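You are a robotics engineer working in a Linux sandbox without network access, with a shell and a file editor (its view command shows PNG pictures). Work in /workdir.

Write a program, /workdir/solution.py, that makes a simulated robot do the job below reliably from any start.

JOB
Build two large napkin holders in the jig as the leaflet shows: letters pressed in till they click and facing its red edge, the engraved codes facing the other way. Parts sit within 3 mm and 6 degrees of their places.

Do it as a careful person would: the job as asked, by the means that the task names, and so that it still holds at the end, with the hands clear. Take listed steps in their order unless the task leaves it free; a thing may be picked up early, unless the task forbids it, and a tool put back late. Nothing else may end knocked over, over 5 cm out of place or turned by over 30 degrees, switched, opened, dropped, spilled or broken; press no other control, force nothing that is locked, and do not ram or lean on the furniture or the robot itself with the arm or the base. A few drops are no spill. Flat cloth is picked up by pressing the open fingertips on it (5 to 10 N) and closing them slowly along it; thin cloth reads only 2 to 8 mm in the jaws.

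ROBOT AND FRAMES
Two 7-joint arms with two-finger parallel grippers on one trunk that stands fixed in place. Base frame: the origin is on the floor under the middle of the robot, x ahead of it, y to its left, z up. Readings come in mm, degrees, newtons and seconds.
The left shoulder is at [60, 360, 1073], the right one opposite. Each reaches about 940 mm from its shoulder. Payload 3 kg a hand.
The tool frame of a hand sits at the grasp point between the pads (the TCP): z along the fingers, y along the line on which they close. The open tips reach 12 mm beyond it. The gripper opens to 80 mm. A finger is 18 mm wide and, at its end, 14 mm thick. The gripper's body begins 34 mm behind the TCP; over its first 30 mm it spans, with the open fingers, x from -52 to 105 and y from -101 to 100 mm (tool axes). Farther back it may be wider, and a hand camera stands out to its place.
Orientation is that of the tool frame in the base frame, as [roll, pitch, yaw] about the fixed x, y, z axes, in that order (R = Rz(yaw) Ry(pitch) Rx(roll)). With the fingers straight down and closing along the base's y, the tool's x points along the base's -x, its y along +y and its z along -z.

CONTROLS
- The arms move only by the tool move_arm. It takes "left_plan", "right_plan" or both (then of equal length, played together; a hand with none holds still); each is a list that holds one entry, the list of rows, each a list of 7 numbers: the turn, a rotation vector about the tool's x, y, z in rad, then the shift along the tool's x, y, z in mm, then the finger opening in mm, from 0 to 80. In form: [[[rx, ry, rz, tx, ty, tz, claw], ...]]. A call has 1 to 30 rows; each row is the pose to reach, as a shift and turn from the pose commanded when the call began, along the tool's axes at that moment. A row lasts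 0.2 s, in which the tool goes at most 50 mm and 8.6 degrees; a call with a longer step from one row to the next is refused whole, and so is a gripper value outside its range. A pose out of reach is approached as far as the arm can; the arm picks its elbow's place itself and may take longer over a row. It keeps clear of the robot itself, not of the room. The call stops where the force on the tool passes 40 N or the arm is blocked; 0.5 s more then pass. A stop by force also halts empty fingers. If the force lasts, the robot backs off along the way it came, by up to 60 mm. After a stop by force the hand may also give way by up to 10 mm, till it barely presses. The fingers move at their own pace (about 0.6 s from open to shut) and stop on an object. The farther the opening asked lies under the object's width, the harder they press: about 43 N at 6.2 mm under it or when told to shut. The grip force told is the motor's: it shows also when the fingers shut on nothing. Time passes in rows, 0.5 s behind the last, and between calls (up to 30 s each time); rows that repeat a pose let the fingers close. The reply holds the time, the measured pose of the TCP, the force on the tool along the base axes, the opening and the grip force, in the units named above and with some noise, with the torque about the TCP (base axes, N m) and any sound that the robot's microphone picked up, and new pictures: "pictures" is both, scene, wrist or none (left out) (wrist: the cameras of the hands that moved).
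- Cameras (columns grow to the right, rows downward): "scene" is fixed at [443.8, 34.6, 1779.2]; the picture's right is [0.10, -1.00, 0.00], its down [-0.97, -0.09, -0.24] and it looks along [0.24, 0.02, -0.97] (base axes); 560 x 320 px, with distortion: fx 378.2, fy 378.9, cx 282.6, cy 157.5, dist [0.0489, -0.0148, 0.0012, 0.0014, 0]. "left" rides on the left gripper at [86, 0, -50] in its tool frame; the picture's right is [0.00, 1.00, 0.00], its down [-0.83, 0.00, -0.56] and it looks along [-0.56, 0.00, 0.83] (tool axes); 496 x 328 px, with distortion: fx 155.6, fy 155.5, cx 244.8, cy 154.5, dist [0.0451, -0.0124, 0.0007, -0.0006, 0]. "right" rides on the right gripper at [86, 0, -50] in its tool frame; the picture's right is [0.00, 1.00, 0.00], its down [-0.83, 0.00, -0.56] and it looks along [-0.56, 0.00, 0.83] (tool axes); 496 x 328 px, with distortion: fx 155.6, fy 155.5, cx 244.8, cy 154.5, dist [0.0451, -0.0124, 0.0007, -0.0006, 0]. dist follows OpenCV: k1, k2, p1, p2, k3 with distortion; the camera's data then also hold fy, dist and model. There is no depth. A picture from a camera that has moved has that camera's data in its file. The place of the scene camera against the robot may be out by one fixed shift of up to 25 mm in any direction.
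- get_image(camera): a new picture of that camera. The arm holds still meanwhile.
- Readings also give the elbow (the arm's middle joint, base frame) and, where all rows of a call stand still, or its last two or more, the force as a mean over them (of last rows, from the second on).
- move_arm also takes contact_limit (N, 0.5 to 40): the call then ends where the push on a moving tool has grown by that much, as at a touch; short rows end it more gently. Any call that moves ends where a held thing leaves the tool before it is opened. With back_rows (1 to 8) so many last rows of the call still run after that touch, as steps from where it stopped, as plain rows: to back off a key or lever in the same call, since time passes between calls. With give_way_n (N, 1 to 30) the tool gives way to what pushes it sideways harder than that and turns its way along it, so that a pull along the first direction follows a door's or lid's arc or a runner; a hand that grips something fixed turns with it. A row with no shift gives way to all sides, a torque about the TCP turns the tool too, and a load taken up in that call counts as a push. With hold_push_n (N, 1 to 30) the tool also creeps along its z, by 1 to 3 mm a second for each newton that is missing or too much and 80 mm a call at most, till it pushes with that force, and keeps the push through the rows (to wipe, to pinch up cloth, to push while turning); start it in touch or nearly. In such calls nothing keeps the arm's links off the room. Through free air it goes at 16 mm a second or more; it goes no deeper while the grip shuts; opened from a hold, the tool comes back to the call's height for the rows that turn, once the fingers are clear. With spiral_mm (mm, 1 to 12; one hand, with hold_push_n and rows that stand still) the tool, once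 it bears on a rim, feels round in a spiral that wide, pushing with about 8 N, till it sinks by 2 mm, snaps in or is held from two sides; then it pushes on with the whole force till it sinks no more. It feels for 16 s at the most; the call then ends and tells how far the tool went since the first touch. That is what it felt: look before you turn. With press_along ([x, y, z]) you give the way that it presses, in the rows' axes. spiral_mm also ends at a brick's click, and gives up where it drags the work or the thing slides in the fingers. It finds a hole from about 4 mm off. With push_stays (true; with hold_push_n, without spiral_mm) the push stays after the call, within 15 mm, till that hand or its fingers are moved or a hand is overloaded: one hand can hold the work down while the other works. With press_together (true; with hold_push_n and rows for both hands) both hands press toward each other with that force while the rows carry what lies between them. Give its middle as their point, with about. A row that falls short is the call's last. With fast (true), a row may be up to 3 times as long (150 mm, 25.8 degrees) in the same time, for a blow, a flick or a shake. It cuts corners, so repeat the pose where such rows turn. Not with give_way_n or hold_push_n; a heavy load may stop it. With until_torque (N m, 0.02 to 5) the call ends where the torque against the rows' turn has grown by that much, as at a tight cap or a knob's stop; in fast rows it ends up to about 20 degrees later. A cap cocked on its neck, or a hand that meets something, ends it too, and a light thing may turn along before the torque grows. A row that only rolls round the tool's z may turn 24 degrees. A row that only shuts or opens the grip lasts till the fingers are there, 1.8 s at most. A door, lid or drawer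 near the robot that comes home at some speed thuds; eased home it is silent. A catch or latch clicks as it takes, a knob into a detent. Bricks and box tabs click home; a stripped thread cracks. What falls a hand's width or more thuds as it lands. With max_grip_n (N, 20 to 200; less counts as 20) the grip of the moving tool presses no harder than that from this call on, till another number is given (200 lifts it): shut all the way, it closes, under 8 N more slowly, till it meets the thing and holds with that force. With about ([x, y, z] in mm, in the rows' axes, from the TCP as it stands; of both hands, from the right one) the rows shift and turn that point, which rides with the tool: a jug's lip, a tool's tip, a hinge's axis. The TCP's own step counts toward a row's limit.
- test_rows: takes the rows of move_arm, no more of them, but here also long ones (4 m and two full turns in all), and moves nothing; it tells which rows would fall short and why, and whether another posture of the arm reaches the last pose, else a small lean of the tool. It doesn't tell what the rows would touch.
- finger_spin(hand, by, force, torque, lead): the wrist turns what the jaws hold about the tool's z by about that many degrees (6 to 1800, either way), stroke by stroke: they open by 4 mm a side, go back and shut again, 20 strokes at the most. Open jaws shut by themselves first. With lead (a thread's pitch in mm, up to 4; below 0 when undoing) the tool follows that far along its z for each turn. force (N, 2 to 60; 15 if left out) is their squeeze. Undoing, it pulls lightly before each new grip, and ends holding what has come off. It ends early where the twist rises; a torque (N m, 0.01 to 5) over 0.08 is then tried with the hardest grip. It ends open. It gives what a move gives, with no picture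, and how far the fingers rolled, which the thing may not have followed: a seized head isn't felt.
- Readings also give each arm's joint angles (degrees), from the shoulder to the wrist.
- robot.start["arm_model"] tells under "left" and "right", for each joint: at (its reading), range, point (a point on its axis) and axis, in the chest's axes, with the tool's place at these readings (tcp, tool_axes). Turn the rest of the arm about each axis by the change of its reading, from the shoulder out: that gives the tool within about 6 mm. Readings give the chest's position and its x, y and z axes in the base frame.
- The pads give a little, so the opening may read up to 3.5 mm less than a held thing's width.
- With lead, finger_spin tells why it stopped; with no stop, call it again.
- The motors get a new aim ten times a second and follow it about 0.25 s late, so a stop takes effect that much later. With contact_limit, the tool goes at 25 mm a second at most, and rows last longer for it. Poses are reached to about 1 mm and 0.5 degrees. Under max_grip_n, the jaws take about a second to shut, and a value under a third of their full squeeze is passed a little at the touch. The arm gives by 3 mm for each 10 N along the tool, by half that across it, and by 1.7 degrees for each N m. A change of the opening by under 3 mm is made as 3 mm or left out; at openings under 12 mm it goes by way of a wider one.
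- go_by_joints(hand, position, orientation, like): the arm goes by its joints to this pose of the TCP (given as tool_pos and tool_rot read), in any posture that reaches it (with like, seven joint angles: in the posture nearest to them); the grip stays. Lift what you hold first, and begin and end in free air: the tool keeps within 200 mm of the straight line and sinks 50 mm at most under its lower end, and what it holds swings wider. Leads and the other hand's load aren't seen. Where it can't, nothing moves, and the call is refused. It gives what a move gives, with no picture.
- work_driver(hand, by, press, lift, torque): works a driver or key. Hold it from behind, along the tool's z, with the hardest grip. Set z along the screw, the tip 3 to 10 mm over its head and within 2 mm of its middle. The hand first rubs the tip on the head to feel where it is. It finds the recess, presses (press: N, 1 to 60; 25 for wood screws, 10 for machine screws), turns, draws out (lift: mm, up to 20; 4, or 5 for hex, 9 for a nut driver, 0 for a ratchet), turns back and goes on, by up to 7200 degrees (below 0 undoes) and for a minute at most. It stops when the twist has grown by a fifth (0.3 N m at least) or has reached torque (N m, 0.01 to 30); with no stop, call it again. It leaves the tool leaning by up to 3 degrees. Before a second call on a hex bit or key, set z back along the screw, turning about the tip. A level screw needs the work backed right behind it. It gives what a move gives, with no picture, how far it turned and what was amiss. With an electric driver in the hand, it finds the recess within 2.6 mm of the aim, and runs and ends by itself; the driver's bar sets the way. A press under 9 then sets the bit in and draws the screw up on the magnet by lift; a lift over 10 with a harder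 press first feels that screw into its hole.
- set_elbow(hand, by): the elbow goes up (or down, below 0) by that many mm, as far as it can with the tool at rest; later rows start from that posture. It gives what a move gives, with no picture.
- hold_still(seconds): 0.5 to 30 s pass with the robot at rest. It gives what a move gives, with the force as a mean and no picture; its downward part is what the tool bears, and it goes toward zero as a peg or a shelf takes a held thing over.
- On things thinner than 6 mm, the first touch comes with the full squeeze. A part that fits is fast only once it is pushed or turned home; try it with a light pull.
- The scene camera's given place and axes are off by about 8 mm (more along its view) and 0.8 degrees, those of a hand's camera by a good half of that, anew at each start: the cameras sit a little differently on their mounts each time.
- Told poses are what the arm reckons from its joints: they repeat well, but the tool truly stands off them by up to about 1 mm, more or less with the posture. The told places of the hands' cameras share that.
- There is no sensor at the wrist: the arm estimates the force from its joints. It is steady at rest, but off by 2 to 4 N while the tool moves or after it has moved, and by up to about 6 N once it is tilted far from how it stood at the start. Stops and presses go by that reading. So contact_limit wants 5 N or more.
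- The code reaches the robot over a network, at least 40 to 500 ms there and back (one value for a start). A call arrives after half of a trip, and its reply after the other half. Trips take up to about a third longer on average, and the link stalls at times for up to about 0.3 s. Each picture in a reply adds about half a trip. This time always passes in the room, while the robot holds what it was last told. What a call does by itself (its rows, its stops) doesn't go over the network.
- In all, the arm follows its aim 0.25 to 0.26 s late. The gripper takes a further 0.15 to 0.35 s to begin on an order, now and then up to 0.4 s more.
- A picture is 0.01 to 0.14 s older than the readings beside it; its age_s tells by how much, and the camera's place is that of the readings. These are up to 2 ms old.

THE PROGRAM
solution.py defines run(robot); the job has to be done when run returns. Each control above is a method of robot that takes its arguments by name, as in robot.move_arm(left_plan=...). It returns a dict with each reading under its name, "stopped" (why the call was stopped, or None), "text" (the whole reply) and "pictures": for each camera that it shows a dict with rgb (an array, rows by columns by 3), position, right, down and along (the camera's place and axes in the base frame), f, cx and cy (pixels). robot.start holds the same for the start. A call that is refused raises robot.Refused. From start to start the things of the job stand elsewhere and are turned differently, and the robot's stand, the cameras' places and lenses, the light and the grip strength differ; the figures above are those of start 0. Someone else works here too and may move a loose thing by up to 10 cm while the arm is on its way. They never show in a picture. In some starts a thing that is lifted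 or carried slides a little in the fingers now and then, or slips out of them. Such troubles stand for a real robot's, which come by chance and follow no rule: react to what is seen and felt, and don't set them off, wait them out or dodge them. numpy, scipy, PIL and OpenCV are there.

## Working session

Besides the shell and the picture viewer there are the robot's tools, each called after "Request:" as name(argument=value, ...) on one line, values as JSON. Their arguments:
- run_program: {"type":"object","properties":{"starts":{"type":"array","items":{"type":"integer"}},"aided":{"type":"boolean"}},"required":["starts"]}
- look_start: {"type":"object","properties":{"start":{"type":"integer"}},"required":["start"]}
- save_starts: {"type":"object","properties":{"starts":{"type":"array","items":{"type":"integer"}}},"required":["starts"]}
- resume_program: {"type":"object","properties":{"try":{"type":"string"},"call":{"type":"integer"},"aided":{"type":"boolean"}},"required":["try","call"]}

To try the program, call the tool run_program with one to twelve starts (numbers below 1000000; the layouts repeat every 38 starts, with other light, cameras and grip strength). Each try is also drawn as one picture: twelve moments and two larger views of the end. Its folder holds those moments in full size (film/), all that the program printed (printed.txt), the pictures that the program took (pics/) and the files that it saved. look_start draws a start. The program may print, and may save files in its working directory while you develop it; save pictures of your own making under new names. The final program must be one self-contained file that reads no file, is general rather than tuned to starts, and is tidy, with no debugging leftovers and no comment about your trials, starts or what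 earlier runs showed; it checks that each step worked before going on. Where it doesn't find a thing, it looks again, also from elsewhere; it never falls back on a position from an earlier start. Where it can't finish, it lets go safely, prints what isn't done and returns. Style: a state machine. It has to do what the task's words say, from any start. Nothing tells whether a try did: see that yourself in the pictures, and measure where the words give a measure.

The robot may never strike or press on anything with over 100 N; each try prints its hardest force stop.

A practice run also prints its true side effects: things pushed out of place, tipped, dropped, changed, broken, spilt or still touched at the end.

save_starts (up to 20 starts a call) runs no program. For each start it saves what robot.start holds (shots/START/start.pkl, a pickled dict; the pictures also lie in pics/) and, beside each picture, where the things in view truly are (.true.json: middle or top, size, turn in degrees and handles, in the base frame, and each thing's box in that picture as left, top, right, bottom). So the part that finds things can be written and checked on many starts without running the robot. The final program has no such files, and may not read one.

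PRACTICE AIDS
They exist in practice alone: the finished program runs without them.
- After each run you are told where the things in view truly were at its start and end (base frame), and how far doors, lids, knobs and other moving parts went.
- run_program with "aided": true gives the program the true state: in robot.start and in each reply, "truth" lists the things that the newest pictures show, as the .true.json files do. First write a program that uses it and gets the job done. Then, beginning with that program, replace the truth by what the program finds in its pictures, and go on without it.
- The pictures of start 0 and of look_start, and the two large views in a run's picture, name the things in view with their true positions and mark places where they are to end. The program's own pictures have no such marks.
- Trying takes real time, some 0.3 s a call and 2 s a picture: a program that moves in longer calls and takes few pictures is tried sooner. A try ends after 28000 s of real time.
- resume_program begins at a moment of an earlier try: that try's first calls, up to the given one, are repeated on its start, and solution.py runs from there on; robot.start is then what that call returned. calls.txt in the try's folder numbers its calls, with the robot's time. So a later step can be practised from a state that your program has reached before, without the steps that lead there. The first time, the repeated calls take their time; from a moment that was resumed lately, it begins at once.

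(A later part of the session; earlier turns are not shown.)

```bash
cd /workdir && cat src/5_plates.py
```

```text
# ---------------------------------------------------------------- the plates

BASE = shift(0, SHOULDER, -THICKNESS / 2)       # the line on which a plate stands


def above_foot(points, _):
    return points[:, 1] > SHOULDER + 4


def between_pads(held):
    """The nearest pose in the hand at which a plate lies flat between the pads."""
    side = np.sign(held[1, 2])
    pose = aligned(held, 2, np.array([0, side, 0]))
    pose[1, 3] = side * THICKNESS / 2
    return pose


class Plate(Part):
    """A plate, whose face is the side that ends toward the red edge. Its slots are at `slot_v`.

    From the block on the helper's side, the helper lifts it by a tab and hands it to the arm."""

    def __init__(self, kit, name, shape, slot_v):
        self.block, self.slot_v = kit.other.place(315, 22.5, 51.3), slot_v
        super().__init__(kit, name, shape, self.block, kit.foot)

    @property
    def seat(self):
        return levelled(self.kit.foot.pose) @ shift(0, self.slot_v - THICKNESS / 2, -SHOULDER) @ UPRIGHT

    def stands(self, view):
        """Whether the view from above shows the plate in its slots. If so, its pose is noted."""
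        fits = [Fit(self.shape, [view], self.leaning(self.seat, lean), (1.5, 0.7, 1, 3, 3, 1.5), 6, above_foot, ()) for lean in (-4, 0, 4)]
        fit = max(fits, key=lambda fit: fit.share)
        u, v, w = apply(inv(self.seat) @ fit.pose, (0, PLATE_TOP, 0)) - (0, PLATE_TOP, 0)
        note('stands', self.name, u, v, w, fit.share)
        if fit.share < 0.5 or abs(u) > 7 or not -12 < v < 7:
            return False
        self.pose = self.leaning(self.seat, np.degrees(w / (PLATE_TOP - SHOULDER)))
        return True

    def lean(self, pose):
        """How far the plate's top leans toward the red edge."""
        return to_vector(inv(self.seat) @ pose)[0]

    def leaning(self, pose, degrees):
        return pose @ BASE @ turn('x', degrees - self.lean(pose)) @ inv(BASE)

    def by_top(self, depth, outward=48.0):
        """The arm's pose with its fingers astride the plate's top."""
        return shift(self.out * outward, PLATE_TOP - depth, -THICKNESS / 2) @ inv(UPRIGHT) @ self.arm.hand(90, 0, 35)

    def find(self):
        self.arm.park()
        self.accept(self.sight(self.helper, 140, tilt=25), 0.45)

    def take(self):
        giver, plate = self.helper, levelled(self.pose)

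        def pose_at(tilt, clear=-0.8):
            return by_corner(plate @ shift(-self.out * SLOT_U, SHOULDER - clear, -9) @ giver.hand(0, tilt), 1)

        tilt = giver.least_tilt(pose_at)
        self.arm.grip(30)
        self.arm.travel(self.meeting() @ self.by_top(12) @ shift(0, 0, -110))
        giver.grip(TAB_WIDTH + 11)
        giver.travel(pose_at(tilt, 7), 880)
        giver.settle(pose_at(tilt, 4), 0.6)
        giver.lean(pose_at(tilt))
        giver.seize(self, plate, TAB_WIDTH)
        giver.move(raised(giver.aim, 20))

    def meeting(self):
        """The plate's pose as it changes hands."""
        return self.kit.place(45, -55, 145) @ UPRIGHT

    def measure_hold(self, holder, viewer):
        fit = self.fit(viewer.look(), holder.pose @ holder.held)
        note('held', desc(inv(holder.pose @ holder.held) @ fit.pose), fit.share, fit.holes)
        holder.held = inv(holder.pose) @ fit.pose

    def hand_over(self):
        arm, giver = self.arm, self.helper
        self.measure_hold(giver, giver)
        if not giver.turned_up:
            giver.rise(890)
            giver.swing(self.kit.other.place(120, -75, 165), up=True)
        giver.travel(self.meeting() @ inv(giver.held), 885)
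        self.measure_hold(giver, giver)
        plate = giver.pose @ giver.held
        arm.move(plate @ self.by_top(12) @ shift(0, 0, -30))
        arm.move(plate @ self.by_top(12), step=15)
        arm.seize(self, plate, THICKNESS)
        giver.release(40, Status.HELD)
        giver.move(giver.aim @ shift(0, 0, -70))
        self.measure_hold(arm, giver)
        arm.held = between_pads(arm.held)

    def tipped(self, tilt):
        """The plate in its slots, with its top tipped toward the robot."""
        tabs = shift(0, TAB_END, -THICKNESS / 2)
        return self.seat @ tabs @ turn('x', tilt) @ inv(tabs)

    def hover(self, height, across=0.0, behind=0.0, tilt=None):
        """The arm's pose with the held plate that high over its slots, tipped as far as the arm's reach asks for."""
        def pose_at(t):
            return self.seat @ shift(across, height, -behind) @ inv(self.seat) @ self.tipped(t) @ inv(self.arm.held)

        return pose_at(self.arm.least_tilt(pose_at, 0, LONGEST_STRETCH - 3) if tilt is None else tilt)

    def install(self):
        arm = self.arm
        if self.helper.load is self:
            self.hand_over()
        self.line_up()
        for across, behind in (1.6, 1.3) * AROUND[:21 if self.failures else 9]:
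            seat = self.hover(0, across, behind)
            arm.move(raised(seat, 15))
            arm.settle(raised(seat, 13), 0.5, apply(arm.held, (0, TAB_END, 0)))
            height = (arm.lean(raised(seat, 3.5), 2.5) - seat)[2, 3]
            if height < 5.5:
                height = (arm.lean(raised(seat, -3), 2.5) - seat)[2, 3]
            note('insert', across, behind, desc(inv(self.seat) @ arm.pose @ arm.held), arm.force)
            if -2.2 < height < 3.5:
                break
        else:
            raise Failed('its tabs did not find their slots')
        arm.lean(raised(seat, height))
        arm.release(14, Status.ASTRAY)
        arm.move(self.in_reach(self.hover(height, across, behind, 0)), step=3)
        arm.move(arm.aim @ shift(0, 0, -50))
        if not self.stands(self.kit.overhead()):
            raise Failed('it does not stand in its slots')
        self.status = Status.FITTED

    def in_reach(self, pose):
        """The pose, with the fingers tipped away from the robot as far as the arm's reach asks for."""
        def pose_at(tilt):
            return placed(turn('y', -tilt) @ pose, pose[:3, 3])

        return pose_at(self.arm.least_tilt(pose_at, 0, LONGEST_STRETCH - 3))

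    def straighten(self):
        """Sets the standing plate upright between the nearly shut fingers."""
        arm = self.arm
        astride = self.in_reach(self.leaning(self.pose, 0) @ self.by_top(0, 58))
        arm.grip(30)
        arm.travel(astride @ shift(0, 0, -40), 930)
        arm.settle(astride, 0.5)
        for opening in (20, 13, 8.5, 8.5, 30):
            arm.grip(opening)
        arm.move(astride @ shift(0, 0, -50))

    def recheck(self):
        if gap(self.pose, self.seat)[0] < 160 and self.stands(self.kit.overhead()):
            self.status = Status.FITTED

    def sites(self):
        return ([(self.site(u, TAB_END + 3, 0), TAB_WIDTH, 0) for u in (-SLOT_U, SLOT_U)]
                + [(self.site(u, v), THICKNESS, 2) for u, v in ((-48, 46), (0, 46), (48, 46), (-65, 5), (65, 5), (0, -38))])

    def entries(self):
        return [(self.tipped(tilt), tilt / 2) for tilt in (0, 4, 8)]


class DrilledPlate(Plate):
    """The front plate. While a character is pressed in, the helper backs it at the v of `backstop`."""

    def __init__(self, kit):
        super().__init__(kit, 'drilled plate', DRILLED, -SLOT_V)
        self.backstop, self.backed = THICKNESS / 2 - SLOT_V + 0.5, False

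    def fit(self, view, guess):
        return Fit(DRILLED, [view], view.match_holes(DRILLED.holes, guess, 15, FREE), FREE, 2.5)

    def line_up(self):
        """Brings the plate over its slots, where the helper sees it together with the foot."""
        arm, foot = self.arm, self.kit.foot.pose
        arm.move(self.hover(70))
        view = self.kit.watch()
        seen = Fit(FOOT, [view], view.search(FOOT, foot, 8)[0][1], (0.4, 0.4, 1, 5, 5, 3))
        arm.move(self.hover(16))
        fit = self.fit(self.helper.look(), arm.pose @ arm.held)
        note('plate', desc(inv(arm.pose @ arm.held) @ fit.pose), fit.share, fit.holes, 'foot', desc(inv(foot) @ seen.pose), seen.share)
        error = to_vector(inv(arm.pose @ arm.held) @ shift(*(foot - seen.pose)[:3, 3]) @ fit.pose)
        arm.held = arm.held @ from_vector(error * (0, 0, 1, 1, 1, 0))

    def open_holes(self):
        return DRILLED.holes[[hole for c in self.kit.characters if c.status is not Status.FITTED for hole in c.glyph.holes]]

    def see(self, view, leans=(-2, 0.5, 3), behind=0.0):
        """The standing plate as this view of the arm's camera shows it, sought at these leans."""
        holes = self.open_holes()
        height = 0.4 if len(holes) > 4 and not behind else 0.02
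        spread = (1, 0.7, 1, 2, 2, 2) if len(holes) == len(DRILLED.holes) else (1, 0.5, 0.15, 1.5, height, 1.5)
        fits = []
        for lean in leans:
            guess = self.leaning(self.pose @ shift(0, 0, -behind), lean)
            guess = Fit(DRILLED, [view], guess, (1, 0.02, 0.02, 1, 0.02, 1), 10, above_foot, holes[:0]).pose
            fits.append(Fit(DRILLED, [view], guess, spread, 4, above_foot, holes))
        fit = max(fits, key=lambda fit: fit.share + fit.holes / 10)
        note('plate', to_vector(inv(self.kit.pocket @ shift(0, -SLOT_V - THICKNESS / 2, FOOT_THICKNESS - SHOULDER) @ UPRIGHT) @ fit.pose), fit.holes, fit.share)
        return fit.pose

    def backing(self):
        """The helper's pose with its open fingers astride the plate's inner top corner, the rear one against the plate."""
        pocket = self.kit.pocket
        u = apply(inv(pocket), self.pose[:3, 3])[0]
        corner = pocket @ shift(u - self.out * 67, self.backstop, FOOT_THICKNESS - SHOULDER + 46.5)
        return corner @ turn('xz', (42, -self.out * 67)) @ turn('xz', (180, 90)) @ shift(0, self.out * 4.9, -12)

    def way_in(self):
        """The helper's poses from where it stands by up to the plate."""
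        backing = self.backing()
        return shift(0, self.out * 120, 90) @ backing, shift(0, self.out * 25, 45) @ backing, backing @ shift(0, 0, -20)

    def stand_by(self):
        helper, standby = self.helper, self.way_in()[0]
        if gap(helper.aim, standby)[0] > 20:
            park((self.arm, helper))
            helper.grip(28)
            helper.repose(helper.staging, standby, WRIST_INWARD)
            helper.move(at_height(standby, 980), standby)

    def back(self):
        """Sets the helper's fingers astride the plate, so that it stands upright and can be pushed on."""
        helper, self.backed = self.helper, True
        first, before = len(self.open_holes()) == len(DRILLED.holes), self.lean(self.pose)
        helper.move(*self.way_in()[1:])
        helper.move(self.backing(), step=5)
        helper.grip(13)
        for _ in range(2):
            self.pose = self.see(self.arm.look(), (-1, 1.5))
            lean = self.lean(self.pose)
            if not first and -1.2 < lean < max(1.3, before + 0.7):
                break
            self.backstop += 1.65 * np.clip(lean - 0.3, -2, 2.5) if abs(lean) > 0.7 else -1.0
            helper.move(self.backing(), step=1)
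            if lean > 0.7:
                break

    def free(self):
        if self.backed:
            self.helper.grip(28)
            self.helper.move(*self.way_in()[::-1])
            self.backed = False


class EngravedPlate(Plate):
    """The rear plate. It waits upright in a rack, with its code toward the robot."""

    def __init__(self, kit):
        super().__init__(kit, 'engraved plate', ENGRAVED, SLOT_V)
        self.home = self.pose = kit.place(315, -110.5 - THICKNESS / 2, 56) @ UPRIGHT @ ENGRAVED.flip
        self.needs = kit.front

    def fit(self, view, guess):
        return Fit(SHADED, [view], guess, FREE, 10)

    def fit_in_rack(self):
        arm, views = self.arm, []
        for outward, tilt in ((25, 35), (-25, 25)):
            place = self.home @ ENGRAVED.flip @ inv(UPRIGHT) @ shift(self.out * outward, 0, 10)
            arm.travel(arm.over(place, 180, 0, tilt), 0 if views else TRAVEL_HEIGHT)
            views.append(arm.look())
        return Fit(SHADED, views, self.home, FREE, 10)

    def find(self):
        park((self.arm, self.helper))
        self.kit.foot.measure_seat()
        if self.home is self.block:
            return super().find()
        self.accept(self.fit_in_rack(), 0.4)

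    def take(self):
        """Lifts the plate out of its rack and turns its code away."""
        if self.home is self.block:
            return super().take()
        arm, grasp = self.arm, self.pose @ self.by_top(8)
        arm.grip(30)
        arm.rise(980)
        arm.repose(raised(grasp, 140)[:3, 3], grasp, WRIST_ROUND)
        arm.move(grasp @ shift(0, 0, -40))
        arm.settle(grasp, 0.5)
        arm.seize(self, self.pose, THICKNESS)
        arm.held = inv(self.by_top(8))
        arm.move(raised(arm.aim, 30), step=10)
        arm.move(raised(arm.aim, 35))
        arm.by_steps([self.kit.place(300, -130, 212) @ arm.hand(180 + 90 * way, 0, -35 * way) for way in (1, 0, -1)], WRIST_LEANING)
        arm.move(self.hover(130, self.out * 170))

    def line_up(self):
        """Shows the plate to the helper over the one in front, to see whether it has slid, and lowers it behind that."""
        arm = self.arm
        if apply(inv(self.seat), arm.aim[:3, 3])[2] > 30:
            arm.move(self.hover(130, 0, -75))
        arm.move(self.hover(130))
        view = self.kit.watch(175, 88, 0)
        fit = max((Fit(SHADED, [view], arm.pose @ arm.held @ turn('z', roll), (0.5, 0.5, 5, 5, 5, 1), 10) for roll in (0, -7, 7)), key=lambda fit: fit.share)
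        error = to_vector(inv(arm.pose @ arm.held) @ fit.pose) * (0, 0, 1, 1, 1, 0)
        note('rear', desc(inv(arm.pose @ arm.held) @ fit.pose), fit.share)
        if fit.share > 0.5 and (np.abs(error[2:5]) > (1.8, 2, 3)).any():
            arm.held = arm.held @ from_vector(error)

    def recheck(self):
        """Unless the plate has dropped back into its rack, the block becomes its home."""
        super().recheck()
        if self.status is Status.ASTRAY and self.home is not self.block:
            fit = self.fit_in_rack()
            note('rack', desc(inv(self.home) @ fit.pose), fit.share)
            if fit.share > 0.45 and gap(self.home, fit.pose)[0] < 15:
                self.pose, self.status = fit.pose, Status.WAITING
            else:
                self.home = self.block

    def signs(self, pose, views):
        """The code shows as a rough patch."""
        patch = apply(pose, [[(u, v, -THICKNESS) for u in range(-24, 25, 3)] for v in range(-30, 16, 3)])
        lights = [view.sample(view.light, patch) for view in views if view.facing(self.shape, pose) < -0.3]
        return sum(np.median(np.abs(np.diff(light))) / (light.mean() + 0.01) - 0.04 for light in lights)
```

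```bash
cd /workdir && cat src/6_chars.py
```

```text
# ---------------------------------------------------------------- the characters

@dataclass(frozen=True)
class Glyph:
    """`tray` is its place as (outward, v) in the jig's frame, `seat` its place on the plate and
    `holes` numbers its two holes, the upper one first. `pinch` is the grip for Arm.pinch and
    `width` its width.

    There is no room for a finger between two characters. So one that goes in `beside` the one
    before it is pinched just under its face, hung in its holes, with its top and its right side
    ahead by the angles `askew`, and then pressed home with a fingertip.

    One that lies too near the standing plate for the hand is first `moved` along its rails."""
    name: str
    shape: Shape
    tray: tuple
    seat: tuple
    holes: tuple
    pinch: tuple
    width: float
    askew: tuple
    beside: bool
    moved: tuple = ()

    @property
    def digit(self):
        return self.pinch[3] < 0

    @property
    def pins(self):
        """Where the pins stand on the back."""
        return DRILLED.holes[list(self.holes)] - (*self.seat, THICKNESS)


GLYPHS = (
    Glyph('first 8', DIGIT_8, (105, -197.5), (-23.12, -20.84), (4, 5), (0, 8.8, 4.6, -28), 19.25, (0.5, 0), False),
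    Glyph('5', DIGIT_5, (157, -197.5), (-0.73, -20.9), (6, 7), (-0.5, 12.6, 1.9, -24), 18.8, (1.5, 3.5), True),
    Glyph('last 8', DIGIT_8, (53, -197.5), (21.9, -20.84), (8, 9), (0, 7.7, 3.3, -28), 19.25, (1, 3), True),
    Glyph('K', LETTER_K, (141, -129.5), (-20.32, 24.74), (0, 1), (-3.95, -6.4, 4.5, 9), 26.7, (1, 0), False),
    Glyph('N', LETTER_N, (69, -129.5), (19.27, 24.47), (2, 3), (0, -2, 2.4, 7), 38.55, (1.5, 1.5), True, (8.2, -11.5)),
)
TRIES = (                       # offsets at which the pins are tried on the holes
    (0, 0.2), (0, -1.0), (0, 1.4), (0, -2.2), (0, 2.6), (0, -3.4), (1.2, 0.2), (-1.2, 0.2))
WIGGLE = (1, 1, 1, -1, -1, -1, 1, 1, -1, -1, 0)
LIGHT_GRIP = 20


class Character(Part):
    grip_force, tries_per_grip = LIGHT_GRIP, 1

    def __init__(self, kit, glyph):
        self.glyph, self.plate = glyph, kit.front
        self.rails = kit.place(*glyph.tray, TRAY_TOP)
        self.pin = shift(*glyph.pins[0] - (0, 0, PIN_LENGTH / 2))
        self.gripped = None
        super().__init__(kit, glyph.name, glyph.shape, self.rails @ shift(*glyph.moved), kit.front)
        self.body = np.vstack([self.body, glyph.pins - (0, 0, PIN_LENGTH)])
        if glyph.moved:
            self.pose, self.status = self.rails, Status.ASTRAY

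    @property
    def seat(self):
        return self.plate.pose @ shift(*self.glyph.seat, THICKNESS)

    @property
    def due(self):
        before = self.kit.characters[GLYPHS.index(self.glyph) - 1]
        return super().due and (not self.glyph.beside or before.status in (Status.FITTED, Status.LEFT))

    def turning_place(self):
        return self.kit.place(100, -150, 62)

    def find(self):
        arm, shape = self.arm, self.shape
        self.plate.stand_by()
        pinch = arm.pinch(*self.glyph.pinch)
        camera = apply(pinch, arm.camera[:3, 3])
        arm.grip(0)
        place, views = self.home, []
        for spot in ((0, 32, 62), (0, 75, 62)) if self.glyph.digit else ((0, 0, 125), (0, 45, 115)):
            arm.travel(place @ shift(*(spot - camera)) @ pinch, 0 if views or arm.aim[2, 3] < 870 else 870)
            views.append(arm.look())
            if len(views) == 1:
                guesses = [place] + [pose for _, pose in views[0].search(shape, place, 12, range(-24, 25, 6), 2.0)[:2]]
                place = max((Fit(shape, views, guess, FLAT) for guess in guesses), key=lambda fit: fit.share).pose
        self.accept(Fit(shape, views, place, LYING[:5] + (2,)), 0.6)
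        if gap(self.home, self.pose)[0] > 7 or gap(self.home, self.pose)[1] > 10:
            self.status = Status.ASTRAY
            raise Failed('it does not lie on its rails')

    def take(self):
        """Feels the height of the face, and pinches the character from its rails."""
        arm, glyph = self.arm, self.glyph
        _, v, _, tilt = glyph.pinch
        pinch = arm.pinch(*glyph.pinch)
        place = arm.touch(levelled(self.pose), 0 if glyph.digit else v, tilt)
        arm.grip(glyph.width + (17 if self.shape is LETTER_K else 11))
        arm.move(raised(place, 8) @ pinch)
        arm.settle(place @ pinch, (0.35, 0.35, 0.2))
        arm.grip(glyph.width - 0.55)
        error = to_vector(pinch @ inv(arm.pose) @ place)
        note('grip', error)
        arm.seize(self, place, glyph.width)
        arm.held = self.gripped = inv(pinch) @ shift(0, *error[4:])
        arm.move(raised(arm.aim, 30), step=15)

    def measure_hold(self, view):
        """Checks that the character is still near where it was gripped, and notes where it is."""
        arm = self.arm
        pose = arm.pose @ self.gripped
        if self.glyph.digit:
            pin = pose @ self.pin @ turn('x', -90)
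            quality, seen = view.search(PIN, pin, 5, (0,), 5.0)[0]
            error = to_vector(inv(pose) @ seen @ inv(pin) @ pose)
            good, held = quality > 0.4 and np.abs(error).max() < 1.3, shift(error[3], 0, error[5])
        else:
            fit = Fit(self.shape, [view], pose, FLAT, 10)
            quality, error = fit.share, to_vector(inv(pose) @ fit.pose)
            slid = np.abs(error).max() > 1.3
            good, held = quality > (0.6 if slid else 0.4) and np.abs(error).max() < 6, from_vector(error * (0, 0, slid, 1, slid, 0))
        note('in hand', error[2:], quality, arm.opening)
        if not good:
            raise Failed('it has slid in the fingers')
        arm.held = self.gripped @ held

    def presented(self, w, u=0.0, v=0.0, roll=0.0, tuck=0.0):
        """The arm's pose with the held character's face that far from the plate at its upper pin."""
        pitch, yaw = self.glyph.askew
        plate = self.plate.leaning(self.plate.pose, min(self.plate.lean(self.plate.pose), 1.0))
        place = placed(plate, apply(self.seat, (u, v, w - THICKNESS))) @ turn('z', roll)
        return place @ self.pin @ turn('xy', (tuck - pitch, yaw)) @ inv(self.pin) @ inv(self.arm.held)

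    def install(self):
        """Takes the held character to the plate and presses it in till it clicks."""
        arm, plate = self.arm, self.plate
        arm.swing(self.turning_place(), up=True)
        arm.move(self.presented(70))
        plate.pose = plate.see(arm.look())
        arm.move(self.presented(50))
        plate.back()
        clicks = arm.clicks
        for u, v in TRIES:
            arm.move(self.presented(30), step=8)
            view = arm.look()
            self.measure_hold(view)
            plate.pose = plate.see(view, (-0.5, 1.5))
            arm.grip(0, LIGHT_GRIP if self.glyph.beside else 200)
            arm.settle(self.presented(12.5, u, v), 0.3)
            note('before', u, v, truths(arm)[-1:])
            rest = arm.force
            arm.lean(self.presented(8.5, u, v), 1)
            if not self.glyph.beside:
                self.push(lambda w: self.presented(w, u, v), 6.5, rest, 26)
            elif self.hang(u, v, rest):
                self.press_home(rest)
                break
            if arm.clicks > clicks:
                arm.lean(self.presented(5.5, u, v))
                arm.release(self.glyph.width + 9, Status.FITTED)
                break
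            arm.move(self.presented(14, u, v), step=3)
        else:
            raise Failed('its pins did not find their holes')
        if arm.clicks == clicks:
            raise Failed('it did not click')
        self.pose, self.status = self.seat, Status.FITTED
        self.back_off()

    def hang(self, u, v, rest):
        """Pushes the held character lightly, and wiggles it where it sticks. True if it is then deep
        enough to stay in its holes. A digit is also tipped till its lower pin is as deep as the upper."""
        arm, digit, w, wiggled = self.arm, self.glyph.digit, 6.0, False
        for _ in range(4):
            arm.lean(self.presented(w, u, v), 1)
            force = (rest - arm.force)[0]
            plate = self.plate.see(arm.look(), (-2, 0), 0.5)
            depth = apply(inv(plate) @ arm.pose @ arm.held, (*self.pin[:2, 3], 0))[2]
            note('hang', w, 'force', force, 'kin', apply(inv(self.plate.pose) @ arm.pose @ arm.held, (*self.pin[:2, 3], 0))[2], 'depth', depth)
            if depth < 7.2 or force > 4 and (wiggled or not 7.6 < depth < (8.5 if digit else 9.5)):
                break
            if force > 4:
                wiggled = arm.play([self.presented(w, u, v, way * (1.5 if digit else 0.8)) for way in WIGGLE])
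            else:
                w -= min(depth - 6, 2.5)
        if digit and depth < 7.6:
            arm.play([self.presented(w - 0.5, u, v, way, min(k / 2, 3)) for k, way in enumerate(WIGGLE)])
            if globals().get('TUCKLOOK'): note('tuck', (rest - arm.force)[0], arm.look().idx)
        return depth < (7.6 if digit else 8.2)

    def press_home(self, rest):
        """Lets go of the hung character and at once presses on it with the right fingertip."""
        arm, digit = self.arm, self.glyph.digit
        opening, clicks = self.glyph.width + 4.5, arm.clicks
        tips = shift(2, 2.5 * digit, -THICKNESS) @ turn('y', 4) @ arm.pinch(-opening / 2 - 13, 0, 0, -33 if digit else 5)

        def pose_at(w, u=0.0):
            return self.seat @ shift(u, 0, w) @ tips

        back = self.drawn_back(12, (9 if digit else -9, 0, 12))
        arm.unload(Status.ASTRAY)
        arm.play([arm.aim, back, back, *line(back, pose_at(12)), pose_at(12), pose_at(7), pose_at(5.5)], opening)
        self.push(pose_at, 4, rest, 32)
        for u in (2.5, -2.5):
            if arm.clicks == clicks:
                arm.lean(pose_at(3.5), 3)
                arm.lean(pose_at(3.5, u), 1)
                self.push(lambda w: pose_at(w, u), 2, rest, 32)
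        arm.lean(pose_at(5.5), 3)

    def push(self, pose_at, start, rest, limit):
        """Goes toward the plate step by step, till a click or that force."""
        arm, clicks = self.arm, self.arm.clicks
        trace = []  # note
        for w in np.arange(start, -25, -1.5):
            moved = arm.play([pose_at(w)] * 3)
            trace.append('%.0f' % (rest - arm.force)[0])  # note
            if not moved or arm.clicks > clicks or (rest - arm.force)[0] > limit:
                break
        note('push', *trace, 'w', w, 'click' * (arm.clicks > clicks), arm.stopped or '')

    def drawn_back(self, w, point=(0, 0, 0)):
        """The arm's pose, moved away from the plate till that point of the tool is at least that far from it."""
        plate, aim = self.plate.pose, self.arm.aim
        return shift(*plate[:3, 2] * max(w - apply(inv(plate) @ aim, point)[2], 0)) @ aim

    def back_off(self):
        """Takes both hands away from the plate and turns the arm's hand down again."""
        arm = self.arm
        if not arm.turned_up:
            return super().back_off()
        arm.move(self.drawn_back(28), step=3)
        arm.move(self.drawn_back(55))
        self.plate.free()
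        arm.move(self.drawn_back(80))
        note('end', truths(arm))
        arm.swing(self.turning_place(), up=False)

    def signs(self, pose, views):
        """The pins are redder than the places that mirror them."""
        pins = np.array([pin + (u, v, -w) for pin in self.glyph.pins for u, v in oval(0, 0, 0.6, 0.6)[::3] for w in (1.5, 2.5, 3.5)])
        total = 0.0
        for view in views:
            if self.shape is DIGIT_8 and view.facing(self.shape, pose) < 0.25:
                red, _, light = view.hues()
                here, mirror = view.sample(np.clip(red, 0, 0.3) * np.clip(light / 0.15 - 1, 0, 1), apply(pose, [pins, pins * (-1, 1, 1)]))
                total += (here.mean() - mirror.mean() - 0.025) / 4
        return total

    def sites(self):
        """A digit can be gripped across any way, a letter only along or across its strokes."""
        found = [(self.site(0, 0), THICKNESS, 8)]
        angles = dict.fromkeys(range(0, 180, 15) if self.glyph.digit else (75, 105), 8 if self.shape is DIGIT_8 else 14)
        for angle, cost in {**angles, 0: 6 if self.shape is LETTER_K else 2, 90: 0}.items():
            turned = apply(turn('z', -angle), self.shape.points)
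            across = turned[np.abs(turned[:, 1]) < 9, 0]
            u, v, _ = apply(turn('z', angle), ((across.max() + across.min()) / 2, 0, 0))
            found.append((self.site(u, v, angle), np.ptp(across), cost))
        return found

    def remaining(self, poses):
        """A character can also be stood on its side."""
        slant, askew = np.degrees(np.arcsin(np.clip(np.abs(poses[:, 2, [2, 1]]), 0, 1))).T
        return np.where((slant < 9) & (askew < 13), 38 + slant / 2 + askew / 3, super().remaining(poses))
```

```bash
cd /workdir && cat src/7_rescue.py
```

```text
# ---------------------------------------------------------------- room for the hands

FURNITURE = (                   # on either side: outward, v, width, depth, top
    (95, 0, 190, 104, 0),               # the jig
    (105, -152, 155, 130, -2),          # the tray
    (315, -200.5, 105, 40, 5.5),        # the foot's stand
    (315, -110.5, 130, 45, 18),         # the rack
    (315, 22.5, 95, 85, 46),            # the block
    (100, 240, 200, 200, 250),          # the leaflet
    (650, 0, 380, 600, 100))            # other people's things


def lattice(x, y, z, step):
    """Points on the faces of a box."""
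    points = np.array(list(product(*(np.linspace(a, b, int((b - a) / step) + 2) for a, b in (x, y, z)))))
    return points[((points == points[0]) | (points == points[-1])).any(1)]


@lru_cache
def fingers(narrow, wide):
    """Points on the fingers, wherever they stand between two openings."""
    one = np.vstack([lattice((-9, 9), (narrow / 2, wide / 2 + 14), (-12, 12), 2.5),
                     lattice((-11, 11), (narrow / 2 + 7, wide / 2 + 23), (-22, -14), 4),
                     lattice((-12, 12), (narrow / 2 + 10, wide / 2 + 31), (-34, -24), 4)])
    return np.vstack([one, one * (1, -1, 1)])


HAND = np.vstack([lattice(*sides, 9) for sides in (
    ((-22, 22), (-101, 101), (-50, -34)), ((-31, 31), (-101, 101), (-107, -55)), ((-52, -29), (-17, 17), (-81, -44)),
    ((80, 100), (-12, 12), (-83, -49)), ((30, 111), (-12, 12), (-78, -62)), ((-38, 38), (-38, 38), (-260, -110)))])
WRIST = lattice((-48, 48), (-48, 48), (-48, 48), 9)


def strain(arm, tool):
    """A cost of the pose for the arm, infinite where it is beyond it."""
    if arm.stretch(tool) > LONGEST_STRETCH - 3:
        return np.inf
    *swing, yaw = arm.attitude(tool)
    swing, bend = np.linalg.norm(swing), arm.bend(tool)
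    if swing > 66 or bend < -16 or not -30 < yaw < 215:
        return np.inf
    return (swing / 20) ** 2 + max(-yaw, yaw - 170, 0) / 15 + max(8 - bend, 0) / 3


class Relief:
    """The heights of the furniture and of the parts that lie or stand still, on a grid of 1 mm."""
    CORNER, SIZE = np.array((0, -900)), (1300, 1800)

    def __init__(self, kits, parts):
        self.heights = np.zeros(self.SIZE, np.float32)
        self.add(kits[0].place(0, TABLE_EDGE + 400, TABLE), box(0, 0, 1800, 800))
        for kit in kits:
            for outward, v, width, depth, top in FURNITURE:
                self.add(kit.place(outward, v, top), box(0, 0, width, depth))
            for fence in FENCES.outlines:
                self.add(raised(kit.pocket, FENCE_HEIGHT), fence)
            for character in kit.characters:
                u, v, _ = np.subtract(*character.glyph.pins)
                self.add(character.rails @ shift(0, 0, -THICKNESS) @ turn('z', np.degrees(np.arctan2(v, u))), box(0, 0, np.hypot(u, v), 15))
        for part in parts:
            self.add(part.pose, part.shape.outlines[0], part.shape.thickness)
        self.widened = cv2.dilate(self.heights, np.ones((9, 9)))

    def add(self, pose, outline, thickness=0.0):
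        faces = [apply(pose, [(u, v, w) for u, v in outline]) for w in (0, -thickness)]
        cells = [np.round(face[:, :2] - self.CORNER).astype(np.int32)[:, ::-1] for face in faces]
        normal, top = pose[:3, 2], np.vstack(faces)[:, 2].max()
        steep = abs(normal[2]) < 0.4
        mask = np.zeros(self.SIZE, np.uint8)
        for polygon in [cv2.convexHull(np.vstack(cells))] if steep else cells:
            cv2.fillPoly(mask, [polygon], 1)
        x, y = np.nonzero(mask)
        if not steep:
            origin = faces[int(normal[2] < 0)][0]
            top = np.minimum(top, origin[2] - (np.c_[x, y] + self.CORNER - origin[:2]) @ normal[:2] / normal[2])
        self.heights[x, y] = np.maximum(self.heights[x, y], top)

    def over(self, points, wide=False):
        """How high the points are over the relief, or over all that is near them."""
        cells = np.clip(np.round(points[..., :2] - self.CORNER).astype(int), 0, np.subtract(self.SIZE, 1))
        return points[..., 2] - (self.widened if wide else self.heights)[cells[..., 0], cells[..., 1]]

    def under(self, points):
        """The points of the relief that lie under these."""
        return points - self.over(points)[..., None] * UP

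    def room(self, arm, pose, more=HAND[:0]):
        """How far the hand's body, the wrist and more points of the tool's frame are over the relief."""
        to_shoulder = (arm.shoulder - pose[:3, 3]) @ pose[:3, :3]
        wrist = WRIST + (*88 * unit(to_shoulder[:2]), -207)
        return self.over(apply(pose, np.vstack([HAND, wrist, more])), True).min()

    def go(self, arm, target):
        """Takes the arm up, across and down to the target, no higher than its hand and its load need."""
        more = fingers(round(arm.opening), round(arm.opening))
        if arm.load:
            more = np.vstack([more, apply(arm.held, arm.load.body)])
        path = [arm.aim] + arm.sweep(target)
        path = [pose for a, b in zip(path, path[1:]) for pose in line(a, b, 8, 4)]
        arm.travel(target, max(pose[2, 3] + 14 - self.room(arm, pose, more) for pose in path))

    def viewpoints(self, arm, point, distance, count, normal):
        """Poses from which the arm's camera sees the point: along the normal, and then from different sides."""
        options = []
        for farther, yaw, tilt, aside in product((1, 1.35, 1.8), (0, 60, 120, 180), range(-25, 46, 10), (-40, -20, 0, 20, 40)):
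            pose = arm.facing(shift(*point) @ AHEAD, distance * farther, yaw, tilt, 0, aside)
            ray, effort = apply(pose, arm.camera[:3, 3]) - point, strain(arm, pose)
            if (np.isfinite(effort) and self.over(point + 4 * UP + np.linspace(0.1, 1, 60)[:, None] * ray).min() > 0
                    and self.room(arm, pose, fingers(80, 80)) > 15):
                slant = min(angle_between(ray, normal), angle_between(ray, -normal))
                options.append((pose, ray, yaw, slant + 50 * farther + 3 * effort + abs(aside) / 10))
        chosen = []

        def cost(option):
            _, ray, yaw, own = option
            crowding = sum(max(40 - angle_between(ray, other[1]), 0) for other in chosen)
            return own + 2.5 * crowding + 0.08 * abs(yaw - (chosen[-1][2] if chosen else 0))

        while options and len(chosen) < count:
            chosen.append(min(options, key=cost))
        return [option[0] for option in chosen]


# ---------------------------------------------------------------- finding a part that has gone astray

RANDOM = np.random.default_rng(0)


def covering(shape, views, maps, point, reach, floor):
    """Poses near the point and above the floor at which the shape covers the most evidence in the views."""
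    scale = 5 / np.sqrt(shape.half.prod())
    face = shape.template(scale, 0)[0]
    inside = (np.argwhere(face > 0.6) - np.array(face.shape) // 2)[:, ::-1] * (1, -1) / scale
    rim = (shape.points + np.cross(UP, shape.tangents) * 0.6 / scale)[::len(shape.points) // 20, :2]
    n = len(inside)

    def score(turns, middles):
        axes = turns.as_matrix()
        points = np.einsum('nij,kj->nki', axes[..., :2], np.vstack([inside, rim])) + middles[:, None]
        total = 0.1 * np.minimum(points[:, :n, 2].min(1) - floor, 0)
        for view, image in zip(views, maps):
            facing = (axes[..., 2] * unit(view.pose[:3, 3] - middles)).sum(1)
            evidence = view.sample(image, points + (axes[..., 2] * np.sign(facing)[:, None] * shape.thickness / 2)[:, None])
            total += np.abs(facing) * (evidence[:, :n].mean(1) - 0.3 * np.maximum(evidence[:, n:], 0).mean(1))
        return total

    turns, middles = Rotation.random(20000, random_state=RANDOM), point + RANDOM.uniform(-1, 1, (20000, 3)) * (reach, reach, 0.6 * reach)
    scores = score(turns, middles)
    for count, size in zip(np.geomspace(1500, 80, 70).astype(int), np.geomspace(1, 0.08, 70)):
        best = np.argsort(-scores)[:count]
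        turns, middles, scores = turns[best], middles[best], scores[best]
        new = Rotation.from_rotvec(RANDOM.normal(0, 0.25 * size, (count, 3))) * turns, middles + RANDOM.normal(0, 0.7 * size / scale, (count, 3))
        gains = score(*new)
        better = (gains > scores)[:, None]
        turns = Rotation.from_quat(np.where(better, new[0].as_quat(), turns.as_quat()))
        middles, scores = np.where(better, new[1], middles), np.maximum(gains, scores)
    poses = []
    for k in np.argsort(-scores):
        pose = from_vector(np.r_[turns[k].as_rotvec(degrees=True), middles[k]]) @ shift(0, 0, shape.thickness / 2)
        if scores[k] > 0.05 and all(gap(pose, other)[1] > 20 or gap(pose, other)[0] > shape.half.min() for other in poses):
            poses.append(pose)
    return poses[:4]


class Search:
    """Finds the pose of a part, whichever way it lies."""

    def __init__(self, part, kits, others):
        self.part, self.kits, self.others = part, kits, others
        self.relief = Relief(kits, others)
        self.size = part.shape.half.max()

    def run(self):
        for point in self.leads():
            if self.examine(point):
                return
        raise Failed('it was not found')

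    def look_at(self, point, distance, count, normal=UP):
        kit = min(self.kits, key=lambda kit: np.linalg.norm(point - kit.arm.shoulder))
        kit.helper.park()
        views = []
        for pose in self.relief.viewpoints(kit.arm, point, distance, count, normal):
            with suppress(Failed):
                if kit.arm.reaches(pose):
                    self.relief.go(kit.arm, pose)
                    kit.arm.grip(80)
                    views.append(kit.arm.look().balanced())
        return views

    def evidence(self, view):
        """For each pixel 1 for the colour of the parts, -1 for others, and 0 where a known part may explain it."""
        known = np.zeros_like(view.free)
        for part in self.others:
            for w in (0, -part.shape.thickness):
                outline = view.project(apply(part.pose, [(u, v, w) for u, v in part.shape.outlines[0]]))
                if (outline[:, 0] > -900).any():
                    cv2.fillPoly(known, [np.round(outline[outline[:, 0] > -900]).astype(np.int32)], 1)
        red, yellow, light = view.hues()
        wood = np.clip(np.min([(yellow - 0.1) / 0.2, (yellow - 1.55 * red) / 0.12, light / 0.12 - 1, (red + 0.05) / 0.06], 0), 0, 1)
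        return np.minimum(2 * wood - 1, 1 - cv2.dilate(known, np.ones((7, 7)))) * view.free

    def leads(self):
        """Points at which the part may lie: where it was left, then what shows near there, then on the whole table."""
        last = self.part.pose[:3, 3]
        if self.relief.over(last) < 20:
            yield last
        u, v = np.meshgrid(np.arange(-430, 431, 3), np.arange(TABLE_EDGE + 6, 130, 3))
        ground = self.relief.under(apply(self.kits[0].jig, np.dstack([u, v, 0 * u]))) + 6 * UP
        worth = np.exp(-np.linalg.norm((ground - last)[..., :2], axis=2) / 250)
        near = apply(inv(self.kits[0].jig), last)
        spots = [self.kits[0].jig @ shift(near[0] + u, np.clip(near[1], -200, -80), 0) for u in (-50, 50)]
        everywhere = [kit.place(outward, v, 0) for kit in self.kits for outward, v in ((100, -160), (100, 10), (280, -40), (280, -190))]
        found = np.zeros(worth.shape, np.float32)
        for places in (spots, everywhere):
            for view in [view for place in places for view in self.look_at(place[:3, 3], 210, 2)]:
                found += view.sample(np.maximum(self.evidence(view), 0), ground)
            for _ in range(4):
                merit = np.sqrt(cv2.GaussianBlur(found, (0, 0), self.size / 6)) * worth
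                peak = np.unravel_index(merit.argmax(), merit.shape)
                note('lead', apply(inv(self.kits[0].jig), ground[peak]), merit[peak])
                worth *= np.linalg.norm((ground - ground[peak])[..., :2], axis=2) > self.size + 12
                yield ground[peak]

    def examine(self, point):
        """Looks closely at a point, and again from where the part's face shows. True if the part is there."""
        part, views = self.part, []
        normal = part.pose[:3, 2] if np.allclose(point, part.pose[:3, 3]) else UP
        for _ in range(2):
            views += self.look_at(point, 85 + 1.4 * self.size, 3, normal)
            fit = self.identify(views, point)
            if not fit:
                return False
            note('examine', part.name, desc(inv(part.home) @ fit.pose), fit.share, len(fit.marks))
            if fit.share > 0.8 and len(fit.marks) > 1:
                break
            point, normal = fit.pose[:3, 3], fit.pose[:3, 2]
        found = fit.share > (0.45 if (np.array(gap(fit.pose, part.pose)) < (6, 15)).all() else 0.58)
        if found:
            part.pose = fit.pose
        return found

    def identify(self, views, point):
        """The best fit of the part near the point, either way round, if there is any."""
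        part, shape = self.part, self.part.shape

        def fitted(pose):
            return Fit(shape, [view for view in views if abs(view.facing(shape, pose)) > 0.3] or views, pose, (8, 8, 8, 3, 3, 3))

        def merit(fit):
            return fit.share + 0.01 * fit.holes + part.signs(fit.pose, views) - gap(fit.pose, part.home)[1] / 1e4

        floor = self.kits[0].jig[2, 3] + TABLE
        poses = covering(shape, views, [self.evidence(view) for view in views], point, 10 + self.size / 2, floor)
        poses += [part.pose] * np.allclose(point, part.pose[:3, 3])
        if not poses:
            return None
        pose = max(map(fitted, poses), key=lambda fit: fit.share).pose
        return max((fitted(pose @ side @ turn('z', angle)) for side in (np.eye(4), shape.flip) for angle in (0, 180)), key=merit)


# ---------------------------------------------------------------- taking it back

BENCHES = (                     # free places on either side: outward, v and a cost of gripping there
    (222, -224, 0), (105, -242, 2), (0, -222, 3), (222, -170, 7), (315, 15, 9), (105, -152, 16), (95, -10, 18))
LAYING_ANGLES = np.array(list(product(range(0, 181, 45), range(-56, 65, 4), (0, -20, 20))))


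@dataclass
class Grasp:
    """The tool's pose, the part's pose in its frame and the width between the fingers."""
    cost: float
    arm: Arm
    tool: np.ndarray
    held: np.ndarray
    width: float

    @property
    def fingers(self):
        return fingers(round(self.width + 2), round(self.width + 11))


@dataclass
class Move:
    """A grasp and the pose to which it takes the part. At an `entry` the part stays in the hand."""
    cost: float
    grasp: Grasp
    target: np.ndarray
    entry: bool = False

    @property
    def tool(self):
        return self.target @ inv(self.grasp.held)


class Restock:
    """Takes a part to its home or its seat, or else to a bench on which it then lies better."""

    def __init__(self, part, kits, others):
        self.part, self.arms, self.relief = part, (part.arm, part.helper), Relief(kits, others)
        self.benches = [(self.relief.under(kit.place(outward, v, 0)[:3, 3]), cost) for kit in kits for outward, v, cost in BENCHES]

    def run(self):
        """Makes the best move that the joints allow."""
        park(self.arms)
        move = self.choose(self.grasps())
        if not move:
            return self.nudge()
        grasp = move.grasp
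        note('move', grasp.arm.side, grasp.width, grasp.cost, move.cost, grasp.arm.attitude(grasp.tool)[[0, 1, 3]].round(), grasp.arm.attitude(move.tool)[[0, 1, 3]].round(), desc(inv(self.part.kit.jig) @ move.target).round(), move.entry)
        self.pick_up(grasp)
        if move.entry:
            self.measure_hold(grasp.arm)
            self.relief.go(grasp.arm, raised(move.tool, 25))
        else:
            self.lay_down(grasp.arm, move.target)

    def put_aside(self, arm):
        """Lays down the part that the arm holds: as well as can be, or else straight under the hand."""
        if arm.turned_up:
            arm.swing(raised(placed(AHEAD, arm.aim[:3, 3]), 60), up=False)
        self.make_way(arm)
        move, pose = self.choose([Grasp(0, arm, arm.aim, arm.held, arm.opening)]), arm.aim @ arm.held
        self.lay_down(arm, move.target if move else raised(pose, -self.relief.over(apply(pose, self.part.body)).min()))

    # ------------------------------------------------------------ planning

    def grasps(self, way=(0, 0, 0)):
        """The ways to grip the part from above, if it were shifted that way. The more has gone wrong, the more chance has a say."""
        part, found = self.part, []
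        for arm, (site, width, cost) in product(self.arms, part.sites()):
            pose = shift(*way) @ part.pose @ site
            centre, axis = pose[:3, 3], pose[:3, 0]
            slope = np.clip(np.degrees(np.arcsin(axis[2])), -10, 10)
            gripped = placed(from_vector(np.r_[-slope * unit(np.cross(axis, UP)), 0, 0, 0]) @ pose, centre)
            for y, tilt in product((gripped[:3, 0], -gripped[:3, 0]), range(-56, 57, 8)):
                frame, down = shift(*centre), unit(y * y[2] - UP)
                frame[:3, :3] = np.c_[np.cross(y, down), y, down]
                frame = frame @ turn('y', tilt)
                effort = cost + abs(slope) / 4 + strain(arm, frame @ shift(0, 0, -12)) + RANDOM.normal(0, max(part.failures + part.moves / 2 - 3, 0))
                for aside in (0, -3, 3, -6, 6) if np.isfinite(effort) else ():
                    grasp = Grasp(effort + abs(aside) / 3, arm, frame @ shift(aside, 0, -9), gripped @ inv(site), width)
                    found += [grasp] * self.fits(grasp, gripped)
        return found

    def fits(self, grasp, site):
        """Raises the grasp out of what the part lies on, and rates it. True if the pads then hold the part."""
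        grasp.tool = raised(grasp.tool, max(-0.4 - self.relief.over(apply(grasp.tool, grasp.fingers)).min(), 0))
        grasp.held = inv(grasp.tool) @ grasp.held
        x, _, z = apply(inv(grasp.tool) @ site, list(product((0,), (-2.2, 0, 2.2), np.linspace(-2.2, 2.2, 5)))).T
        covered = ((np.abs(x) < 9) & (z < 11.6)).mean()
        x, y, z = apply(grasp.held, self.part.body).T
        under_fingers = (np.abs(x) < 10) & (z < 13) & (np.abs(np.abs(y) - grasp.width / 2 - 12) < 9)
        if covered < 0.35 or (under_fingers | (np.abs(x) < 30) & (z < -30)).any():
            return False
        room = self.relief.room(grasp.arm, grasp.tool)
        tight = self.relief.over(apply(grasp.tool, fingers(round(grasp.width + 11), round(grasp.width + 15)))).min() < -2
        grasp.cost += 22 * (1 - covered) ** 1.5 + max(15 - room, 0) / 3 + 4 * tight
        return bool(room > 3 and np.isfinite(strain(grasp.arm, grasp.tool)))

    def placing(self, grasp, target, cost, entry=False):
        """The move to the target, if there is room for it, as a list."""
        move = Move(grasp.cost + cost, grasp, target, entry)
        move.cost += strain(grasp.arm, move.tool)
        if not np.isfinite(move.cost):
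            return []
        drop = max(-self.relief.over(apply(move.tool, grasp.fingers)).min(), 0)
        move.target = raised(target, drop)
        room = self.relief.room(grasp.arm, move.tool)
        move.cost += 3 * drop + max(15 - room, 0) / 3
        return [move] if drop < 2.5 and room > 3 else []

    def benching(self, grasp, orientation, cost):
        """The moves that let the part go in that orientation, where it is free to fall flat on a bench."""
        part, moves = self.part, []
        flat = aligned(orientation, 2, UP if orientation[2, 2] > -0.5 else -UP)
        pivot = part.body[apply(orientation, part.body)[:, 2].argmin()]
        for bench, awkward in self.benches:
            lying = placed(flat, bench)
            heights = self.relief.under(apply(lying, part.body))[:, 2] - bench[2]
            if heights.max() < part.shape.half.max() / 8 and heights.min() > -100:
                target = shift(*apply(lying, pivot) - apply(orientation, pivot)) @ orientation
                target = raised(target, -self.relief.over(apply(target, part.body)).min())
                distance, degrees = gap(part.pose, target)
                moves += self.placing(grasp, target, cost + awkward + distance / 60 + 25 * (distance < 40 and degrees < 30))
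        return moves

    def choose(self, grasps):
        """The cheapest move with one of these grasps that the joints allow, or None."""
        part, moves, tried = self.part, [], Counter()
        hands = {arm: np.array([AHEAD @ arm.hand(*angles) for angles in LAYING_ANGLES]) for arm in self.arms}
        for grasp in grasps:
            moves += self.placing(grasp, part.home, 2 * (grasp.arm is part.helper))
            for target, cost in part.entries() if grasp.arm is part.arm and not part.arm.load else ():
                moves += self.placing(grasp, target, cost, True)
        left = np.reshape([part.remaining(hands[grasp.arm] @ grasp.held) for grasp in grasps], (-1, len(LAYING_ANGLES)))
        least = left + np.reshape([grasp.cost for grasp in grasps], (-1, 1)) + (LAYING_ANGLES[:, 1:] ** 2).sum(1) / 20 ** 2
        for g, k in zip(*np.unravel_index(np.argsort(least, None), least.shape)):
            if np.isinf(least[g, k]) or len(moves) > 40 and sum(move.cost < least[g, k] + 4 for move in moves) > 40:
                break
            grasp = grasps[g]
            tried[grasp.arm, k] += 1
            if tried[grasp.arm, k] < 6:
                moves += self.benching(grasp, hands[grasp.arm][k] @ grasp.held, left[g, k])
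        moves.sort(key=lambda move: move.cost)
        moves = moves[:10] + moves[10::len(moves) // 20 + 1]
        return next((move for move in moves if move.grasp.arm.reaches(raised(move.grasp.tool, 50), move.grasp.tool, move.tool)), None)

    # ------------------------------------------------------------ doing

    def make_way(self, arm):
        (self.part.helper if arm is self.part.arm else self.part.arm).stand_off()

    def drags(self):
        """The ways to drag the part: a cost, the arm, the place of the fingertips, their tilt and the way."""
        part, found = self.part, []
        body = apply(part.pose, part.body)
        top = np.r_[body[body[:, 2] >= np.percentile(body[:, 2], 70), :2].mean(0), body[:, 2].max()]

        def effort(arm, place, tilt):
            pose = place @ arm.pinch(0, 0, 0, tilt)
            cost = strain(arm, pose)
            room = np.isfinite(cost) and self.relief.room(arm, pose) > 1 and self.relief.over(apply(pose, fingers(0, 2))).min() > -0.5
            return cost if room else np.inf

        holds = [(arm, shift(*top) @ AHEAD @ turn('z', arm.sign * yaw), tilt)
                 for arm, yaw, tilt in product(self.arms, range(-20, 211, 10), range(-40, 49, 4))]
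        holds = sorted((hold for hold in holds if np.isfinite(effort(*hold))), key=lambda hold: effort(*hold))
        for distance, angle in product((12, 25, 45), range(0, 360, 30)) if holds else ():
            way = apply(turn('z', angle + RANDOM.uniform(-15, 15) * (part.moves > 2)), (distance, 0, 0))
            clearances = [self.relief.over(body + k * way).min() for k in np.linspace(0, 1, 10)]
            if min(clearances) > min(clearances[0], 0) - 2.5 and clearances[-1] < 20:
                hold = next((hold for hold in holds if all(np.isfinite(effort(hold[0], shift(*k * way) @ hold[1], hold[2])) for k in (0.5, 1))), None)
                if hold:
                    left = min([grasp.cost for grasp in self.grasps(way - max(clearances[-1], 0) * UP)] + [70 - distance / 3])
                    found.append((left + effort(*hold) + distance / 10, *hold, way))
        return sorted(found, key=lambda drag: drag[0])

    def nudge(self):
        """Drags the part with the shut fingertips to where there is room to grip it."""
        for _, arm, place, tilt, way in self.drags()[:10]:
            tips = arm.pinch(0, 0, 0, tilt)
            if arm.reaches(raised(place, 50) @ tips, place @ tips, shift(*way) @ place @ tips):
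                note('nudge', arm.side, arm.attitude(place @ tips)[[0, 1, 3]].round(), way.round(), _)
                self.make_way(arm)
                arm.grip(0)
                self.relief.go(arm, raised(place, 12) @ tips)
                pressed = raised(arm.touch(place, 0, tilt), -1.5) @ tips
                arm.lean(pressed)
                arm.lean(shift(*way) @ pressed, 3)
                self.part.pose = shift(*way) @ self.part.pose
                return arm.move(raised(arm.aim, 30))
        raise Failed('there is no room to grip it')

    def pick_up(self, grasp):
        arm, above = grasp.arm, raised(grasp.tool, 3)
        self.make_way(arm)
        arm.grip(min(grasp.width + 11, 80))
        self.relief.go(arm, raised(above, 20))
        if not arm.play(line(arm.aim, above, 4), contact_limit=15):
            raise Failed('there was no room for the fingers')
        arm.settle(above, 0.5)
        arm.lean(raised(arm.aim, -3.6))
        arm.seize(self.part, grasp.tool @ grasp.held, grasp.width, 0.25 * grasp.width)
        arm.move(raised(arm.aim, 16), step=4)

    def measure_hold(self, arm):
        fit = Fit(self.part.shape, [arm.look()], arm.pose @ arm.held, (3, 4, 8, 3, 3, 0.6), 6)
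        note('in hand', to_vector(inv(arm.pose @ arm.held) @ fit.pose), fit.share)
        if fit.share > 0.7:
            arm.held = inv(arm.pose) @ fit.pose

    def lay_down(self, arm, target):
        self.relief.go(arm, raised(target, 14) @ inv(arm.held))
        self.measure_hold(arm)
        above = raised(target, 9) @ inv(arm.held)
        arm.settle(above, 0.4)
        arm.lean(raised(arm.aim, -9), 1)
        note('laid', (arm.pose - above)[2, 3] + 9, arm.force)
        arm.release(arm.opening + 12, Status.ASTRAY)
        arm.move(raised(arm.aim, 35), step=8)
```

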